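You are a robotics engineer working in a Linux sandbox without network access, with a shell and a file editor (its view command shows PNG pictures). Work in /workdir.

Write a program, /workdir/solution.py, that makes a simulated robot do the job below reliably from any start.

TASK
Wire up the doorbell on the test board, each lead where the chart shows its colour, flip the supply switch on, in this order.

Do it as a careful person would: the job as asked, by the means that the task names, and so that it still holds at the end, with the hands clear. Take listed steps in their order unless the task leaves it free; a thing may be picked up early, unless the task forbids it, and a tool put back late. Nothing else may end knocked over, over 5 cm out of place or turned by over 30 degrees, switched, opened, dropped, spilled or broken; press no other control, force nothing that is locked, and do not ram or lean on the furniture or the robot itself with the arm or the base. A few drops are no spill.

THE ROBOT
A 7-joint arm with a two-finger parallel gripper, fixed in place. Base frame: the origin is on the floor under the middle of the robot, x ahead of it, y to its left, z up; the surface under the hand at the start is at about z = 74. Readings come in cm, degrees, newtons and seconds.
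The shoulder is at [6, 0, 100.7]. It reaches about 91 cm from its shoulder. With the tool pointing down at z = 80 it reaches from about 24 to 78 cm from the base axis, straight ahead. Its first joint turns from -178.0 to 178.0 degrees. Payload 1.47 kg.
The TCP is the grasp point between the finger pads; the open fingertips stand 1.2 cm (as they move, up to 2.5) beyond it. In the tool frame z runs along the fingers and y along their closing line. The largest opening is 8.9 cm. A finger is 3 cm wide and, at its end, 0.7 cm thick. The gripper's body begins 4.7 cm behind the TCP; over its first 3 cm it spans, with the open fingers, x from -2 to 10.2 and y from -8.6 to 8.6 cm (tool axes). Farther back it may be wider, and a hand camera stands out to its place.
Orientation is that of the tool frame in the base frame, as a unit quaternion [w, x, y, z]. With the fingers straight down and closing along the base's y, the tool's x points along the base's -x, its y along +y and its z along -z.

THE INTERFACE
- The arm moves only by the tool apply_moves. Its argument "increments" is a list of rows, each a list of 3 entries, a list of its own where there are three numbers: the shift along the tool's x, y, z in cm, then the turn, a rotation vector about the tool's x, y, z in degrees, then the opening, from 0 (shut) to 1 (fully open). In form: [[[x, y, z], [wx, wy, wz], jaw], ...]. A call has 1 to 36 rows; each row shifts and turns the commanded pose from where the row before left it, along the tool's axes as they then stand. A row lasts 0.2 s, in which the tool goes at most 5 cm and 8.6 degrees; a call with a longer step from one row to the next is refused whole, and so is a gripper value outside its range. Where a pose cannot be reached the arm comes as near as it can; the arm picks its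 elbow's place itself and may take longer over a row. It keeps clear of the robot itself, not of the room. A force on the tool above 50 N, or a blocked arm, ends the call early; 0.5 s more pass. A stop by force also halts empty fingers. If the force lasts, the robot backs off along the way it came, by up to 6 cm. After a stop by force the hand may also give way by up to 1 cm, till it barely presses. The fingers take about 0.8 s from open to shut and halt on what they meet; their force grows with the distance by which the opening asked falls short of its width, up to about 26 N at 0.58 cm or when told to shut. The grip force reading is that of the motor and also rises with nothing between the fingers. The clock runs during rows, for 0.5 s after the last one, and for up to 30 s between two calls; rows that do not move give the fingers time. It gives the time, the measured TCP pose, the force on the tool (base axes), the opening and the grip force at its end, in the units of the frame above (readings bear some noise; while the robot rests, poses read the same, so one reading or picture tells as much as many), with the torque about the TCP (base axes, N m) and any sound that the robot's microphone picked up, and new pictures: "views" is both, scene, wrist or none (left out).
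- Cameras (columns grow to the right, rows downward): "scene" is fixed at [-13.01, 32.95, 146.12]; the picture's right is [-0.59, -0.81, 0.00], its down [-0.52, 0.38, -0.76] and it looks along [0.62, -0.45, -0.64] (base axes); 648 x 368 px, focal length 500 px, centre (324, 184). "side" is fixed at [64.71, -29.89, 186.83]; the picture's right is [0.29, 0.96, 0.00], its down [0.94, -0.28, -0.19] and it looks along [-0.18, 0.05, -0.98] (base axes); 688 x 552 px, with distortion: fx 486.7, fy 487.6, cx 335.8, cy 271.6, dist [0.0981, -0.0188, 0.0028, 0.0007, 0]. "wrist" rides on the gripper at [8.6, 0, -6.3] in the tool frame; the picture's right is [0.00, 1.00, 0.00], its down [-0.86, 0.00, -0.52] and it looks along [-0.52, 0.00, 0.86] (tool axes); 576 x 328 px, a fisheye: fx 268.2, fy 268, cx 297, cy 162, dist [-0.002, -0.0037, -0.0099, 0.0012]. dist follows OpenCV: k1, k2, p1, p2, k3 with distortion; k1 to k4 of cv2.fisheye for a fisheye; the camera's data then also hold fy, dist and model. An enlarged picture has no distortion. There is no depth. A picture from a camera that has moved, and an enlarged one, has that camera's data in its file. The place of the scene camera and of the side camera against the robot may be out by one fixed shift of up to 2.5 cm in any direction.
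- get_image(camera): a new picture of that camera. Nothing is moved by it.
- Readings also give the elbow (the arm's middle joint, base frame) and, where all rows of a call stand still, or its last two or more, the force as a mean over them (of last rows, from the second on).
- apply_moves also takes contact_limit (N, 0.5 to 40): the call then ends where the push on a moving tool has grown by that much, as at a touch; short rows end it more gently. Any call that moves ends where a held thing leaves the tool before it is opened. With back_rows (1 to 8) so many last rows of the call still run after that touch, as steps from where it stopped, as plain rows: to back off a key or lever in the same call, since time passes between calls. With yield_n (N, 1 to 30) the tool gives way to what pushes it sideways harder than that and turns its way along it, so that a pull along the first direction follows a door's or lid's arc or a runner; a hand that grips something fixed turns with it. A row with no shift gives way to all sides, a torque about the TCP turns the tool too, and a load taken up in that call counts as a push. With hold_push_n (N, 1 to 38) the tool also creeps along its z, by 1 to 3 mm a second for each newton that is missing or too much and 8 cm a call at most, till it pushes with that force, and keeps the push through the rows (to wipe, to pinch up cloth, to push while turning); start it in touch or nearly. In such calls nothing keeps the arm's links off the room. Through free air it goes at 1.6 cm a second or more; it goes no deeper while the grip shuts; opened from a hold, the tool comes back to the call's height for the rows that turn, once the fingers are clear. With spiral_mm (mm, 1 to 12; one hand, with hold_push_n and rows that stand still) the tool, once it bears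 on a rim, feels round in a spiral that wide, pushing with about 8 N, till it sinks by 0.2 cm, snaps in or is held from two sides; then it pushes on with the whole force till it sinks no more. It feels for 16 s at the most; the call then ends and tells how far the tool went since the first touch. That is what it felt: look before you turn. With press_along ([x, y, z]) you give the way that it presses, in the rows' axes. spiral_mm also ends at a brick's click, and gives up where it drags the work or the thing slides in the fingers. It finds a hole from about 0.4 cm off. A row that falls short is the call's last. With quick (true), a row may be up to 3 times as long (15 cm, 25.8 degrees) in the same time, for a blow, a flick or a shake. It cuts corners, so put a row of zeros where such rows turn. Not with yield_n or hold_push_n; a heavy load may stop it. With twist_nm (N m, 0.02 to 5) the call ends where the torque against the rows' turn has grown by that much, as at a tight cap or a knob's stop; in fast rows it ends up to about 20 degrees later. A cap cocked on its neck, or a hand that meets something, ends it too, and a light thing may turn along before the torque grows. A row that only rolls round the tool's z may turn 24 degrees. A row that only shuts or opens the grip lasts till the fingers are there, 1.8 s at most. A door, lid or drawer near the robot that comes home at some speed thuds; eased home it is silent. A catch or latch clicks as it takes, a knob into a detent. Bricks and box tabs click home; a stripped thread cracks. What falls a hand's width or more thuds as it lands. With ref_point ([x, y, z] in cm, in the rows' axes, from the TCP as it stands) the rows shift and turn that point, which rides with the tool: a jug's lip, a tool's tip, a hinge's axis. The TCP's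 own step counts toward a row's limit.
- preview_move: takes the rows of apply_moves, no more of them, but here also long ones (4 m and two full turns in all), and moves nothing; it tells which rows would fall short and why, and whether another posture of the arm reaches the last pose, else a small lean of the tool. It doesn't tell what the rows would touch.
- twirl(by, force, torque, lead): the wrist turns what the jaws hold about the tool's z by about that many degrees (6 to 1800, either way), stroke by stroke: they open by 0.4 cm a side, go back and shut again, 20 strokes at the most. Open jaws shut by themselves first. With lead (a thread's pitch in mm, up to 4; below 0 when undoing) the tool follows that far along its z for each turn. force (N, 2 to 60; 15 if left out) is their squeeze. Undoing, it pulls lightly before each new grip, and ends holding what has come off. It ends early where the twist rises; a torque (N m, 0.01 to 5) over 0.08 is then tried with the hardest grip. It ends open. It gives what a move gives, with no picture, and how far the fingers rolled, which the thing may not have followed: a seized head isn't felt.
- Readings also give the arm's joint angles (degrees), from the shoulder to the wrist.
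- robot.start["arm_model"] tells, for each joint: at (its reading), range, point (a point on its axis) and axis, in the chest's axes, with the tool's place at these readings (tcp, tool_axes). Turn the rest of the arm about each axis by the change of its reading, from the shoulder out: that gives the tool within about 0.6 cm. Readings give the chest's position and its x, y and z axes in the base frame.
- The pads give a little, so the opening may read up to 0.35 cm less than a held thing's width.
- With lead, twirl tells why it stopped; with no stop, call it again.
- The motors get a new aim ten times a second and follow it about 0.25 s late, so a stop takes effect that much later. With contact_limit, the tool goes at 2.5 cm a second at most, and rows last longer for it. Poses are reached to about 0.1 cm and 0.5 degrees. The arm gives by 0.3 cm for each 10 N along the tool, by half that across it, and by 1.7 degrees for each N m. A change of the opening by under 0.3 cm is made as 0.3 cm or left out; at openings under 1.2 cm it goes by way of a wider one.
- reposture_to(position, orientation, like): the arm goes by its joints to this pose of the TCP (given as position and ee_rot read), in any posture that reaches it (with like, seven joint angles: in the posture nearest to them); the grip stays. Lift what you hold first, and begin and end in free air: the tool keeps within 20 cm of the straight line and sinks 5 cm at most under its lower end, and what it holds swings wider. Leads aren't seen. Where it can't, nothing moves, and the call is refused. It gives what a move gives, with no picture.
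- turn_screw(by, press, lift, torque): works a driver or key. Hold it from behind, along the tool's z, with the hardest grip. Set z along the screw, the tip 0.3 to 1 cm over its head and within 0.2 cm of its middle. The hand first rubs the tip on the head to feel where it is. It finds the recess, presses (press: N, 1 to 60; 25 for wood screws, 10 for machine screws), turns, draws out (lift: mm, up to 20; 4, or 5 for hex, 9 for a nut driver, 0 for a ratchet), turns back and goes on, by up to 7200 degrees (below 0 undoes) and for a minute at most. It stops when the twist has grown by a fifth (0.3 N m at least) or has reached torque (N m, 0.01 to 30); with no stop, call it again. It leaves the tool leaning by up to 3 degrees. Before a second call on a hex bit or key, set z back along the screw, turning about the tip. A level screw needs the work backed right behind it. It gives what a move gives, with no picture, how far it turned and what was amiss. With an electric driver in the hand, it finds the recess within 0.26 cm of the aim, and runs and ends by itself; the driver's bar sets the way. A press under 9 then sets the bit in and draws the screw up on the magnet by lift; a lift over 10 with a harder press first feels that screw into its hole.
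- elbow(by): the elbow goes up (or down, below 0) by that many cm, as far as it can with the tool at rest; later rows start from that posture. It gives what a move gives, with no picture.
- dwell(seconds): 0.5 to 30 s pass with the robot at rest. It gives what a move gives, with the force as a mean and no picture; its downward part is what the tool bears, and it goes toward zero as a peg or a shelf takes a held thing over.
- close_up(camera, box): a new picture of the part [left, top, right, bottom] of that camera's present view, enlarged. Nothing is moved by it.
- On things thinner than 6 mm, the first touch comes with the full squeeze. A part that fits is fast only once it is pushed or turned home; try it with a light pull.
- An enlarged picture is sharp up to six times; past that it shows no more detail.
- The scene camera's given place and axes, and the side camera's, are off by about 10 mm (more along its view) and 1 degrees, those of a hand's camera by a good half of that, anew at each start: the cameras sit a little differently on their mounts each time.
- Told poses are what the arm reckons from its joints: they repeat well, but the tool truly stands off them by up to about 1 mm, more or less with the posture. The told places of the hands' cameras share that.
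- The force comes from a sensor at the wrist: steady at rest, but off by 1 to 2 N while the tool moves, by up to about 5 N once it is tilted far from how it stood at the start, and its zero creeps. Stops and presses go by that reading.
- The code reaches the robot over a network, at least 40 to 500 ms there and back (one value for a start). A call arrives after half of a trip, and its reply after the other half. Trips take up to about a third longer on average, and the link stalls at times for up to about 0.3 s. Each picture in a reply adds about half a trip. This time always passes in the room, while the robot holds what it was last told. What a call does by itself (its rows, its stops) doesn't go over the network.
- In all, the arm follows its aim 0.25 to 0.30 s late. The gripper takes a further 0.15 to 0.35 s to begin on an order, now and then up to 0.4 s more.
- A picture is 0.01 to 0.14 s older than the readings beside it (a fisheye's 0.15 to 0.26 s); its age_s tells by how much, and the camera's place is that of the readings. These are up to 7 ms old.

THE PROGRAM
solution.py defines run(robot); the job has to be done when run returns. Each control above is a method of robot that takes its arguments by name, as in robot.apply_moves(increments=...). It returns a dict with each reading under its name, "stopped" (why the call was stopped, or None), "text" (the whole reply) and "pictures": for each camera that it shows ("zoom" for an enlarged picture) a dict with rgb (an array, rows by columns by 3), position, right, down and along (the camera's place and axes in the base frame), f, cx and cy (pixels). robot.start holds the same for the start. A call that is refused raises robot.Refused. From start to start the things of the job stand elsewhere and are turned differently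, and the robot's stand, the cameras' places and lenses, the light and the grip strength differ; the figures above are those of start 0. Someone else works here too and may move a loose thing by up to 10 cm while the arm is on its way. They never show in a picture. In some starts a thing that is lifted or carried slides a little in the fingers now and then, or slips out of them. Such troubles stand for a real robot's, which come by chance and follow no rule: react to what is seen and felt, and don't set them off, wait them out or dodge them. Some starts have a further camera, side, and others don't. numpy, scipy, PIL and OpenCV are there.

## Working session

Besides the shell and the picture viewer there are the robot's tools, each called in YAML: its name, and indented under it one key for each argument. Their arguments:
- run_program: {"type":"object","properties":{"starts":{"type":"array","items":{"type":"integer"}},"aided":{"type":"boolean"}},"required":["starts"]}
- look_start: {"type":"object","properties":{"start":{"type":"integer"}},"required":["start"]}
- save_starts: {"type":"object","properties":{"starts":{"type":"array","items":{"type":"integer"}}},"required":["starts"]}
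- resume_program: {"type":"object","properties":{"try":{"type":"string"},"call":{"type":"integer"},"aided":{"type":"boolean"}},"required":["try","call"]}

Start 0 reads:
clock: 0.0
position: [39.16, 1.69, 107.09]
ee_rot: [0.0, 0.0, 1.0, 0.0]
force: [0.0, 0.0, 0.0]
torque: [0.0, 0.0, 0.0]
gripper_width: 8.88
gripper_force: 0.0
joint angles: [71.1, -47.8, -44.3, 124.4, -31.2, 93.3, -144.1]
elbow: [3.29, -19.31, 123.21]
chest position: [0.0, 0.0, 100.72]
chest axes: [[1.0, 0.0, 0.0], [0.0, 1.0, 0.0], [0.0, 0.0, 1.0]]
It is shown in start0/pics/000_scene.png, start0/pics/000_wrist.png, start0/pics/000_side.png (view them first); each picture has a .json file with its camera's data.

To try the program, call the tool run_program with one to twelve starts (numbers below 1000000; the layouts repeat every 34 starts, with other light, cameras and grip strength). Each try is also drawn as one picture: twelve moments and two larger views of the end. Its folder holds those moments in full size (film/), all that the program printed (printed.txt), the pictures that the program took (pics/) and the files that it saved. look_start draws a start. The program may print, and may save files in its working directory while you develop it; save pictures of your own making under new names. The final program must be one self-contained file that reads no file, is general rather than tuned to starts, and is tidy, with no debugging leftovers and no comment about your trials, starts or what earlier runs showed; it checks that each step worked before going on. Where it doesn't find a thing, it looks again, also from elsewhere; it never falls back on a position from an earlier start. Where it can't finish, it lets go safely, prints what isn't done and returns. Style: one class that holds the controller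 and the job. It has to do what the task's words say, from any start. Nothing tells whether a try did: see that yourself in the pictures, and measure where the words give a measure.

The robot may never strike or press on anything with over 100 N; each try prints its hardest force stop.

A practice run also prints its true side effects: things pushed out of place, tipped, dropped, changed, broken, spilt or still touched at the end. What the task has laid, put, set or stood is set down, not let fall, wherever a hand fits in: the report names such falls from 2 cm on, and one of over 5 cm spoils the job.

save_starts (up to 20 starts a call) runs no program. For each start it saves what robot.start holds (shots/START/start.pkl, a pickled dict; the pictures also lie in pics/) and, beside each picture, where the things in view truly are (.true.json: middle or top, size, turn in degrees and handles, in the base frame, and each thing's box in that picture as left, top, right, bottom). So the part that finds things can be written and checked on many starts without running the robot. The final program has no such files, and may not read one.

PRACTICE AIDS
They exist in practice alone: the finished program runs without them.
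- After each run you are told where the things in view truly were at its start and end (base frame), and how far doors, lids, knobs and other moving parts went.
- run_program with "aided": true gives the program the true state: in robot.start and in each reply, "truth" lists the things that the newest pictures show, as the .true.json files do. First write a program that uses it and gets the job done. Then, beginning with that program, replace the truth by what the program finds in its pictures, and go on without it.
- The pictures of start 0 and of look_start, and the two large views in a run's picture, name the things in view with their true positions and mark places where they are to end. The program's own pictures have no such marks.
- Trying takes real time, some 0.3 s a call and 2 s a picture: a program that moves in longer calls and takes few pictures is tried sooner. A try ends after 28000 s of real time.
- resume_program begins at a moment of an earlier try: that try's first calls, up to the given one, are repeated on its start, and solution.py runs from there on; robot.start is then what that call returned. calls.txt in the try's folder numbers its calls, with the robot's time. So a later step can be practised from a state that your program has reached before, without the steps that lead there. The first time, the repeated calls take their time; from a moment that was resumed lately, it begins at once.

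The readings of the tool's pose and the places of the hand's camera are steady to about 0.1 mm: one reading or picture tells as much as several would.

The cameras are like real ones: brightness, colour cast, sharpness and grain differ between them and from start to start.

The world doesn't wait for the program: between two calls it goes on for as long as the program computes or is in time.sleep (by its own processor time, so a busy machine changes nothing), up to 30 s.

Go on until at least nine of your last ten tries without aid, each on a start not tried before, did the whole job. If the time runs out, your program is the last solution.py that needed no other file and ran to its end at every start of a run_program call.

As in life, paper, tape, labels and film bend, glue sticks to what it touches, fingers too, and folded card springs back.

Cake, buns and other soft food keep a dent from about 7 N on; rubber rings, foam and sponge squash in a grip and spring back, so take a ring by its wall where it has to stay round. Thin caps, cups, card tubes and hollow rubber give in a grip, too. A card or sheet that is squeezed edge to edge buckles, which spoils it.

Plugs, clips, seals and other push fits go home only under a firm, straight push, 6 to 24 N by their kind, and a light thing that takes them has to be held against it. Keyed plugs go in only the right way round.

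```bash
cd /workdir; ls -laR . | head -50; cat start0/pics/*.json; nproc; free -g; python3 -c "import cv2, scipy, numpy; print(cv2.__version__, scipy.__version__, numpy.__version__)"
```

```text
.:
total 16
drwxr-xr-x  4 agent agent 4096 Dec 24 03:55 .
drwxr-xr-x 22 root  root  4096 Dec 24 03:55 ..
drwxr-xr-x  2 agent agent 4096 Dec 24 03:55 pics
drwxr-xr-x  3 agent agent 4096 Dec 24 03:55 start0

./pics:
total 8
drwxr-xr-x 2 agent agent 4096 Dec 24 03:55 .
drwxr-xr-x 4 agent agent 4096 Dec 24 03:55 ..

./start0:
total 12
drwxr-xr-x 3 agent agent 4096 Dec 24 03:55 .
drwxr-xr-x 4 agent agent 4096 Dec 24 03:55 ..
drwxr-xr-x 2 agent agent 4096 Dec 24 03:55 pics

./start0/pics:
total 1228
drwxr-xr-x 2 agent agent   4096 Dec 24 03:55 .
drwxr-xr-x 3 agent agent   4096 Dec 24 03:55 ..
-rw-r--r-- 1 agent agent    197 Jan  1  1970 000_scene.json
-rw-r--r-- 1 agent agent 372906 Jan  1  1970 000_scene.png
-rw-r--r-- 1 agent agent    273 Jan  1  1970 000_side.json
-rw-r--r-- 1 agent agent 589111 Jan  1  1970 000_side.png
-rw-r--r-- 1 agent agent    268 Jan  1  1970 000_wrist.json
-rw-r--r-- 1 agent agent 269171 Jan  1  1970 000_wrist.png
{"position": [-13.01, 32.95, 146.12], "right": [-0.5882, -0.8087, 0.0], "down": [-0.5216, 0.3794, -0.7642], "along": [0.618, -0.4496, -0.6449], "f": 499.8, "cx": 324.0, "cy": 184.0, "age_s": 0.035}{"position": [64.71, -29.89, 186.83], "right": [0.2878, 0.9577, 0.0], "down": [0.9407, -0.2827, -0.1877], "along": [-0.1798, 0.054, -0.9822], "f": 486.7, "cx": 335.8, "cy": 271.6, "fy": 487.6, "dist": [0.0981, -0.0188, 0.0028, 0.0007, 0], "model": "radial", "age_s": 0.021}{"position": [30.54, 1.7, 113.43], "right": [-0.0024, 1.0, 0.0003], "down": [0.8554, 0.0019, 0.5181], "along": [0.5181, 0.0015, -0.8554], "f": 268.2, "cx": 297.0, "cy": 162.0, "fy": 268.0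, "dist": [-0.002, -0.0037, -0.0099, 0.0012], "model": "fisheye", "age_s": 0.236}2
               total        used        free      shared  buff/cache   available
Mem:               3           0           3           0           0           3
Swap:              0           0           0
4.12.0 1.16.1 2.3.5
```

View /workdir/start0/pics/000_scene.png

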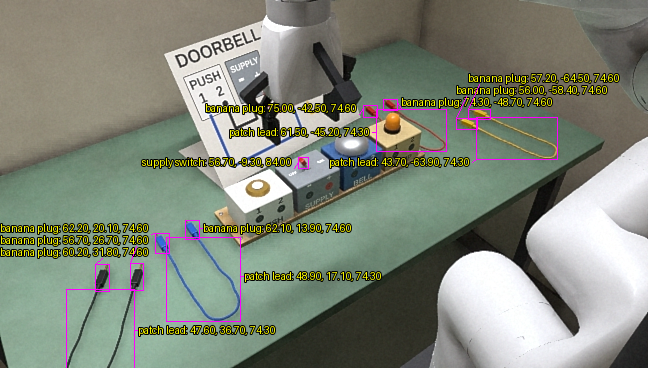

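View /workdir/start0/pics/000_wrist.png

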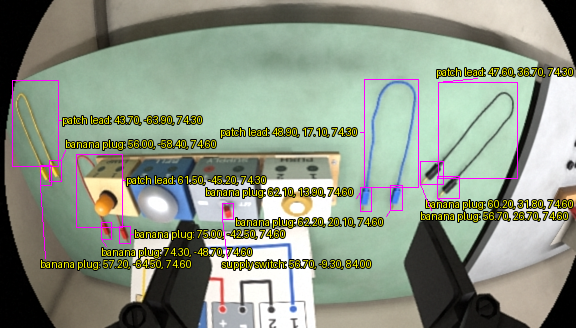

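View /workdir/start0/pics/000_side.png

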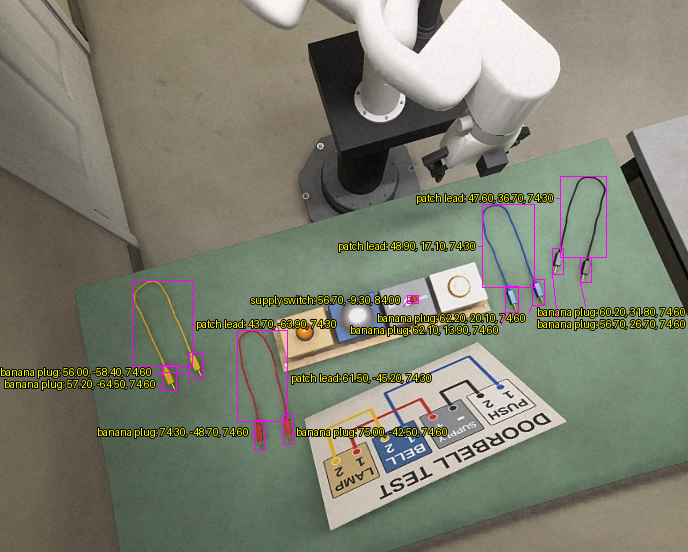

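save_starts:
  starts: [0,1,2,3,4,5,6,7,8,9,10,11,12,13,14,15,16,17,18,19]

```text
shots/0: start.pkl, pics/000_scene.true.json, pics/000_wrist.true.json, pics/000_side.true.json
shots/1: start.pkl, pics/000_scene.true.json, pics/000_wrist.true.json, pics/000_side.true.json
shots/2: start.pkl, pics/000_scene.true.json, pics/000_wrist.true.json, pics/000_side.true.json
shots/3: start.pkl, pics/000_scene.true.json, pics/000_wrist.true.json, pics/000_side.true.json
shots/4: start.pkl, pics/000_scene.true.json, pics/000_wrist.true.json, pics/000_side.true.json
shots/5: start.pkl, pics/000_scene.true.json, pics/000_wrist.true.json, pics/000_side.true.json
shots/6: start.pkl, pics/000_scene.true.json, pics/000_wrist.true.json, pics/000_side.true.json
shots/7: start.pkl, pics/000_scene.true.json, pics/000_wrist.true.json, pics/000_side.true.json
shots/8: start.pkl, pics/000_scene.true.json, pics/000_wrist.true.json, pics/000_side.true.json
shots/9: start.pkl, pics/000_scene.true.json, pics/000_wrist.true.json, pics/000_side.true.json
shots/10: start.pkl, pics/000_scene.true.json, pics/000_wrist.true.json, pics/000_side.true.json
shots/11: start.pkl, pics/000_scene.true.json, pics/000_wrist.true.json, pics/000_side.true.json
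shots/12: start.pkl, pics/000_scene.true.json, pics/000_wrist.true.json, pics/000_side.true.json
shots/13: start.pkl, pics/000_scene.true.json, pics/000_wrist.true.json, pics/000_side.true.json
shots/14: start.pkl, pics/000_scene.true.json, pics/000_wrist.true.json, pics/000_side.true.json
shots/15: start.pkl, pics/000_scene.true.json, pics/000_wrist.true.json, pics/000_side.true.json
shots/16: start.pkl, pics/000_scene.true.json, pics/000_wrist.true.json, pics/000_side.true.json
shots/17: start.pkl, pics/000_scene.true.json, pics/000_wrist.true.json, pics/000_side.true.json
shots/18: start.pkl, pics/000_scene.true.json, pics/000_wrist.true.json, pics/000_side.true.json
shots/19: start.pkl, pics/000_scene.true.json, pics/000_wrist.true.json, pics/000_side.true.json
```

```bash
cd /workdir; ls shots/0/pics; cat shots/0/pics/000_side.true.json; echo; python3 -c "
import pickle
s=pickle.load(open('shots/0/start.pkl','rb'))
for k,v in s.items():
    if k=='pictures':
        for c,p in v.items(): print(c,{a:(b.shape if a=='rgb' else b) for a,b in p.items()})
    else: print(k,v)
for i in range(20):
    s=pickle.load(open(f'shots/{i}/start.pkl','rb'))
    print(i,s['position'],s['ee_rot'],s.get('chest position'),{c:(p['rgb'].shape,p['position'],p['f'],p.get('model')) for c,p in s['pictures'].items()})
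"
```

```text
000_scene.json
000_scene.png
000_scene.true.json
000_side.json
000_side.png
000_side.true.json
000_wrist.json
000_wrist.png
000_wrist.true.json
{"time_s": 0.0, "things": [{"name": "patch lead", "centre": [47.6, 36.7, 74.3], "corners": [[42.8, 43.5, 74.2], [39.5, 39.8, 74.2], [54.4, 28.2, 74.6], [57.9, 33.3, 74.6]], "top_z": 74.6, "box": [560, 176, 606, 257]}, {"name": "banana plug", "centre": [60.2, 31.8, 74.6], "size": [1.3, 1.3, 6.0], "yaw": -125.0, "tilt": 90, "foot_top_z": [74.0, 75.3], "box": [580, 257, 591, 282]}, {"name": "banana plug", "centre": [56.7, 26.7, 74.6], "size": [1.3, 1.3, 6.0], "yaw": -125.0, "tilt": 90, "foot_top_z": [74.0, 75.3], "box": [552, 248, 563, 274]}, {"name": "patch lead", "centre": [48.9, 17.1, 74.3], "corners": [[59.4, 20.1, 74.6], [40.8, 19.6, 74.2], [40.6, 15.2, 74.2], [59.3, 13.9, 74.6]], "top_z": 74.6, "box": [482, 204, 534, 287]}, {"name": "banana plug", "centre": [62.2, 20.1, 74.6], "size": [1.3, 1.3, 6.0], "yaw": -90.0, "tilt": 90, "foot_top_z": [74.0, 75.3], "box": [532, 279, 544, 305]}, {"name": "banana plug", "centre": [62.1, 13.9, 74.6], "size": [1.3, 1.3, 6.0], "yaw": -90.0, "tilt": 90, "foot_top_z": [74.0, 75.3], "box": [505, 286, 518, 312]}, {"name": "patch lead", "centre": [61.5, -45.2, 74.3], "corners": [[72.2, -42.2, 74.6], [53.2, -43.6, 74.2], [53.0, -47.7, 74.2], [71.6, -48.4, 74.6]], "top_z": 74.6, "box": [237, 330, 287, 421]}, {"name": "banana plug", "centre": [75.0, -42.5, 74.6], "size": [1.3, 1.3, 6.0], "yaw": -96.0, "tilt": 90, "foot_top_z": [74.0, 75.3], "box": [283, 415, 292, 444]}, {"name": "banana plug", "centre": [74.3, -48.7, 74.6], "size": [1.3, 1.3, 6.0], "yaw": -96.0, "tilt": 90, "foot_top_z": [74.0, 75.3], "box": [255, 420, 264, 450]}, {"name": "patch lead", "centre": [43.7, -63.9, 74.3], "corners":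 [[53.3, -58.9, 74.6], [35.2, -63.1, 74.2], [36.6, -68.1, 74.2], [54.5, -65.0, 74.6]], "top_z": 74.6, "box": [132, 280, 192, 366]}, {"name": "banana plug", "centre": [56.0, -58.4, 74.6], "size": [1.3, 1.3, 6.0], "yaw": -79.0, "tilt": 90, "foot_top_z": [74.0, 75.3], "box": [189, 352, 203, 378]}, {"name": "banana plug", "centre": [57.2, -64.5, 74.6], "size": [1.3, 1.3, 6.0], "yaw": -79.0, "tilt": 90, "foot_top_z": [74.0, 75.3], "box": [162, 365, 176, 391]}, {"name": "supply switch", "centre": [56.7, -9.3, 84.0], "moves": "turns", "axis": [1.0, 0.0, 0.0], "pivot": [56.7, -10.3, 82.0], "now": -26.0, "shut_open": [-26.0, 26.0], "box": [407, 295, 418, 303]}]}
stopped None
text clock: 0.0
position: [39.16, 1.69, 107.09]
ee_rot: [0.0, 0.0, 1.0, 0.0]
force: [0.0, 0.0, 0.0]
torque: [0.0, 0.0, 0.0]
gripper_width: 8.88
gripper_force: 0.0
joint angles: [71.1, -47.8, -44.3, 124.4, -31.2, 93.3, -144.1]
elbow: [3.29, -19.31, 123.21]
chest position: [0.0, 0.0, 100.72]
chest axes: [[1.0, 0.0, 0.0], [0.0, 1.0, 0.0], [0.0, 0.0, 1.0]]
clock 0.0
position [39.16, 1.69, 107.09]
ee_rot [0.0, 0.0, 1.0, 0.0]
force [0.0, 0.0, 0.0]
torque [0.0, 0.0, 0.0]
gripper_width 8.88
gripper_force 0.0
joint angles [71.1, -47.8, -44.3, 124.4, -31.2, 93.3, -144.1]
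elbow [3.29, -19.31, 123.21]
chest position [0.0, 0.0, 100.72]
chest axes [[1.0, 0.0, 0.0], [0.0, 1.0, 0.0], [0.0, 0.0, 1.0]]
scene {'position': array([-13.01,  32.95, 146.12]), 'right': array([-0.5882, -0.8087,  0.    ]), 'down': array([-0.5216,  0.3794, -0.7642]), 'along': array([ 0.618 , -0.4496, -0.6449]), 'f': 499.8, 'cx': 324.0, 'cy': 184.0, 'age_s': 0.035, 'rgb': (368, 648, 3)}
wrist {'position': array([ 30.54,   1.7 , 113.43]), 'right': array([-2.4e-03,  1.0e+00,  3.0e-04]), 'down': array([0.8554, 0.0019, 0.5181]), 'along': array([ 0.5181,  0.0015, -0.8554]), 'f': 268.2, 'cx': 297.0, 'cy': 162.0, 'fy': 268.0, 'dist': array([-0.002 , -0.0037, -0.0099,  0.0012]), 'model': 'fisheye', 'age_s': 0.236, 'rgb': (328, 576, 3)}
side {'position': array([ 64.71, -29.89, 186.83]), 'right': array([0.2878, 0.9577, 0.    ]), 'down': array([ 0.9407, -0.2827, -0.1877]), 'along': array([-0.1798,  0.054 , -0.9822]), 'f': 486.7, 'cx': 335.8, 'cy': 271.6, 'fy': 487.6, 'dist': array([ 0.0981, -0.0188,  0.0028,  0.0007,  0.    ]), 'model': 'radial', 'age_s': 0.021, 'rgb': (552, 688, 3)}
arm_model {'at': [71.14, -47.78, -44.25, 124.41, -31.19, 93.33, -144.12], 'range': [[-175.0, 175.0], [-116.0, 118.0], [-175.0, 175.0], [-3.0, 181.0], [-175.0, 175.0], [-95.0, 178.0], [-175.0, 175.0]], 'point': [[6.0, 0.0, 0.0], [6.0, 0.0, 0.0], [-1.01, -20.54, 19.69], [3.27, -19.33, 22.47], [33.0, -2.74, 31.08], [33.0, -2.74, 31.08], [39.16, 1.71, 21.38]], 'axis': [[0.0, 0.0, 1.0], [-0.9463, 0.3232, 0.0], [-0.2394, -0.7009, 0.6719], [-0.5263, 0.6752, 0.5168], [0.8084, 0.5857, 0.058], [-0.5867, 0.8098, -0.0003], [0.0001, -0.0003, -1.0]], 'slides': [False, False, False, False, False, False, False], 'tcp': [39.16, 1.71, 6.4], 'tool_axes': [[-1.0, -0.0007, -0.0001], [-0.0007, 1.0, -0.0003], [0.0001, -0.0003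, -1.0]]}
0 [39.16, 1.69, 107.09] [0.0, 0.0, 1.0, 0.0] [0.0, 0.0, 100.72] {'scene': ((368, 648, 3), array([-13.01,  32.95, 146.12]), 499.8, None), 'wrist': ((328, 576, 3), array([ 30.54,   1.7 , 113.43]), 268.2, 'fisheye'), 'side': ((552, 688, 3), array([ 64.71, -29.89, 186.83]), 486.7, 'radial')}
1 [30.08, -30.27, 109.57] [0.0, 0.001, 1.0, 0.0] [-0.0, -0.01, 100.69] {'scene': ((368, 648, 3), array([-15.83,  46.53, 143.71]), 505.5, None), 'wrist': ((328, 576, 3), array([ 21.47, -30.25, 115.9 ]), 268.2, 'fisheye'), 'side': ((552, 688, 3), array([ 48.69, -12.6 , 188.53]), 535.0, 'radial')}
2 [44.94, 8.67, 106.02] [0.002, -0.002, 1.0, 0.0] [0.01, -0.02, 100.69] {'scene': ((368, 648, 3), array([ 12.99,  77.33, 119.4 ]), 446.9, None), 'wrist': ((328, 576, 3), array([ 36.3 ,   8.66, 112.29]), 268.2, 'fisheye'), 'side': ((552, 688, 3), array([ 55.65,   6.48, 186.22]), 474.2, 'radial')}
3 [46.29, 23.78, 102.82] [0.0, 0.001, 1.0, 0.0] [-0.0, 0.0, 100.69] {'scene': ((368, 648, 3), array([ -4.85,  62.75, 115.63]), 505.5, None), 'wrist': ((328, 576, 3), array([ 37.67,  23.81, 109.17]), 268.2, 'fisheye'), 'side': ((552, 688, 3), array([ 34.64, -24.41, 182.17]), 456.3, 'radial')}
4 [41.31, 29.35, 109.64] [0.0, 0.0, 1.0, 0.0] [0.01, 0.0, 100.7] {'scene': ((368, 648, 3), array([ 13.61, -58.99, 155.41]), 367.6, None), 'wrist': ((328, 576, 3), array([ 32.68,  29.34, 115.98]), 268.2, 'fisheye'), 'side': ((552, 688, 3), array([-12.45,  71.05, 108.55]), 658.5, 'radial')}
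5 [38.95, -31.14, 109.0] [0.001, -0.001, 1.0, 0.002] [-0.01, 0.0, 100.68] {'scene': ((368, 648, 3), array([ -1.66,  31.82, 167.89]), 488.9, None), 'wrist': ((328, 576, 3), array([ 30.33, -31.16, 115.33]), 268.2, 'fisheye'), 'side': ((552, 688, 3), array([  0.77,  77.47, 112.58]), 695.1, 'radial')}
6 [39.06, -3.0, 104.56] [0.0, 0.0, 1.0, 0.0] [-0.01, 0.0, 100.68] {'scene': ((368, 648, 3), array([ -8.21,  48.22, 145.96]), 496.7, None), 'wrist': ((328, 576, 3), array([ 30.44,  -2.99, 110.92]), 268.2, 'fisheye'), 'side': ((552, 688, 3), array([-85.17, 117.63, 215.82]), 732.0, 'radial')}
7 [45.19, 17.92, 106.29] [0.0, 0.0, 1.0, 0.0] [0.0, -0.01, 100.69] {'scene': ((368, 648, 3), array([ 25.56, -13.05, 177.54]), 485.3, None), 'wrist': ((328, 576, 3), array([ 36.56,  17.91, 112.63]), 268.2, 'fisheye'), 'side': ((552, 688, 3), array([ -7.6 ,  68.94, 167.22]), 732.0, 'radial')}
8 [38.51, 37.01, 109.77] [0.0, 0.0, 1.0, 0.0] [0.01, -0.01, 100.7] {'scene': ((368, 648, 3), array([ -2.83,  52.08, 152.42]), 500.8, None), 'wrist': ((328, 576, 3), array([ 29.89,  36.98, 116.11]), 268.2, 'fisheye'), 'side': ((552, 688, 3), array([  1.02, -52.89, 152.38]), 583.6, 'radial')}
9 [42.6, -32.16, 106.01] [0.0, 0.0, 1.0, 0.0] [-0.01, -0.02, 100.69] {'scene': ((368, 648, 3), array([ 18.42,  89.58, 107.22]), 505.5, None), 'wrist': ((328, 576, 3), array([ 34.  , -32.18, 112.35]), 268.2, 'fisheye'), 'side': ((552, 688, 3), array([ 61.95,  11.3 , 190.85]), 416.4, 'radial')}
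10 [39.69, 19.49, 107.58] [0.001, 0.0, 1.0, 0.0] [0.01, -0.0, 100.68] {'scene': ((368, 648, 3), array([-14.72, -60.32, 127.57]), 505.5, None), 'wrist': ((328, 576, 3), array([ 31.07,  19.51, 113.92]), 268.2, 'fisheye'), 'side': ((552, 688, 3), array([ 23.91, -19.35, 184.01]), 534.2, 'radial')}
11 [42.9, -4.46, 104.5] [0.001, 0.0, 1.0, -0.003] [0.0, 0.0, 100.69] {'scene': ((368, 648, 3), array([ -9.42,  31.07, 148.89]), 505.5, None), 'wrist': ((328, 576, 3), array([ 34.27,  -4.41, 110.82]), 268.2, 'fisheye'), 'side': ((552, 688, 3), array([ 25.3 , -37.86, 185.38]), 457.5, 'radial')}
12 [36.39, -28.63, 108.8] [0.001, 0.001, 1.0, -0.001] [-0.01, 0.01, 100.71] {'scene': ((368, 648, 3), array([ -5.53,  67.36, 115.34]), 474.4, None), 'wrist': ((328, 576, 3), array([ 27.78, -28.6 , 115.14]), 268.2, 'fisheye'), 'side': ((552, 688, 3), array([-41.28,  96.45, 192.37]), 732.0, 'radial')}
13 [44.77, 11.67, 102.25] [0.0, 0.0, 1.0, 0.0] [-0.0, 0.0, 100.69] {'scene': ((368, 648, 3), array([  5.81,  88.59, 107.67]), 504.6, None), 'wrist': ((328, 576, 3), array([ 36.15,  11.67, 108.59]), 268.2, 'fisheye'), 'side': ((552, 688, 3), array([ 59.27,  23.75, 187.21]), 456.9, 'radial')}
14 [41.94, -20.03, 103.66] [0.0, 0.0, 1.0, 0.0] [-0.02, -0.01, 100.7] {'scene': ((368, 648, 3), array([ -6.43,  72.86, 125.53]), 468.0, None), 'wrist': ((328, 576, 3), array([ 33.35, -20.04, 109.98]), 268.2, 'fisheye'), 'side': ((552, 688, 3), array([ 24.27,  15.77, 183.19]), 449.0, 'radial')}
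15 [37.48, 38.05, 111.14] [0.0, 0.0, 1.0, 0.0] [0.01, 0.01, 100.71] {'scene': ((368, 648, 3), array([  0.95,  48.56, 156.97]), 471.9, None), 'wrist': ((328, 576, 3), array([ 28.84,  38.04, 117.47]), 268.2, 'fisheye'), 'side': ((552, 688, 3), array([  9.08, -44.58, 162.91]), 534.6, 'radial')}
16 [45.26, -5.05, 102.45] [0.0, 0.0, 1.0, 0.0] [0.0, -0.0, 100.71] {'scene': ((368, 648, 3), array([-13.86, -66.8 , 138.58]), 505.5, None), 'wrist': ((328, 576, 3), array([ 36.65,  -5.03, 108.8 ]), 268.2, 'fisheye'), 'side': ((552, 688, 3), array([  1.74,  70.78, 114.39]), 605.6, 'radial')}
17 [41.42, 20.46, 102.23] [-0.002, 0.002, 1.0, -0.001] [0.01, -0.0, 100.72] {'scene': ((368, 648, 3), array([  5.24, -47.42, 142.29]), 215.3, None), 'wrist': ((328, 576, 3), array([ 32.86,  20.52, 108.61]), 268.2, 'fisheye'), 'side': ((552, 688, 3), array([ 17.56,  67.31, 119.03]), 671.6, 'radial')}
18 [47.57, 24.31, 101.63] [0.0, 0.0, 1.0, -0.001] [-0.01, 0.0, 100.69] {'scene': ((368, 648, 3), array([ 18.17, -58.62, 158.35]), 366.8, None), 'wrist': ((328, 576, 3), array([ 38.93,  24.33, 107.98]), 268.2, 'fisheye'), 'side': ((552, 688, 3), array([ -8.68, 103.05, 117.67]), 732.0, 'radial')}
19 [44.21, -27.1, 106.71] [0.0, 0.002, 1.0, 0.001] [-0.0, -0.01, 100.69] {'scene': ((368, 648, 3), array([ 20.51,  17.82, 175.96]), 472.6, None), 'wrist': ((328, 576, 3), array([ 35.6 , -27.08, 113.06]), 268.2, 'fisheye'), 'side': ((552, 688, 3), array([ 19.46,  74.83, 136.92]), 585.9, 'radial')}
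```

save_starts:
  starts: [20,21,22,23,24,25,26,27,28,29,30,31,32,33]

```text
shots/20: start.pkl, pics/000_scene.true.json, pics/000_wrist.true.json, pics/000_side.true.json
shots/21: start.pkl, pics/000_scene.true.json, pics/000_wrist.true.json, pics/000_side.true.json
shots/22: start.pkl, pics/000_scene.true.json, pics/000_wrist.true.json, pics/000_side.true.json
shots/23: start.pkl, pics/000_scene.true.json, pics/000_wrist.true.json, pics/000_side.true.json
shots/24: start.pkl, pics/000_scene.true.json, pics/000_wrist.true.json, pics/000_side.true.json
shots/25: start.pkl, pics/000_scene.true.json, pics/000_wrist.true.json, pics/000_side.true.json
shots/26: start.pkl, pics/000_scene.true.json, pics/000_wrist.true.json, pics/000_side.true.json
shots/27: start.pkl, pics/000_scene.true.json, pics/000_wrist.true.json, pics/000_side.true.json
shots/28: start.pkl, pics/000_scene.true.json, pics/000_wrist.true.json, pics/000_side.true.json
shots/29: start.pkl, pics/000_scene.true.json, pics/000_wrist.true.json, pics/000_side.true.json
shots/30: start.pkl, pics/000_scene.true.json, pics/000_wrist.true.json, pics/000_side.true.json
shots/31: start.pkl, pics/000_scene.true.json, pics/000_wrist.true.json, pics/000_side.true.json
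shots/32: start.pkl, pics/000_scene.true.json, pics/000_wrist.true.json, pics/000_side.true.json
shots/33: start.pkl, pics/000_scene.true.json, pics/000_wrist.true.json, pics/000_side.true.json
```

```bash
cd /workdir; mkdir -p v; cat > mont.py <<'E'
import pickle,sys,cv2,numpy as np
def mont(ims,cols,out,scale=1):
    h=max(i.shape[0] for i in ims);w=max(i.shape[1] for i in ims)
    rows=(len(ims)+cols-1)//cols
    M=np.zeros((rows*h,cols*w,3),np.uint8)
    for k,i in enumerate(ims):
        M[k//cols*h:k//cols*h+i.shape[0],k%cols*w:k%cols*w+i.shape[1]]=i
    if scale!=1: M=cv2.resize(M,None,fx=scale,fy=scale,interpolation=cv2.INTER_AREA if scale<1 else cv2.INTER_CUBIC)
    cv2.imwrite(out,M[...,::-1])
if __name__=='__main__':
    for cam in ['scene','wrist','side']:
        for a in (0,12,24):
            ims=[]
            for i in range(a,min(a+12,34)):
                s=pickle.load(open(f'shots/{i}/start.pkl','rb'))
                if cam in s['pictures']:
                    im=s['pictures'][cam]['rgb'].copy()
                    cv2.putText(im,str(i),(5,25),0,0.8,(255,255,0),2); ims.append(im)
            mont(ims,3,f'v/m_{cam}_{a}.png')
E
python3 mont.py
```

```text
(no output)
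```

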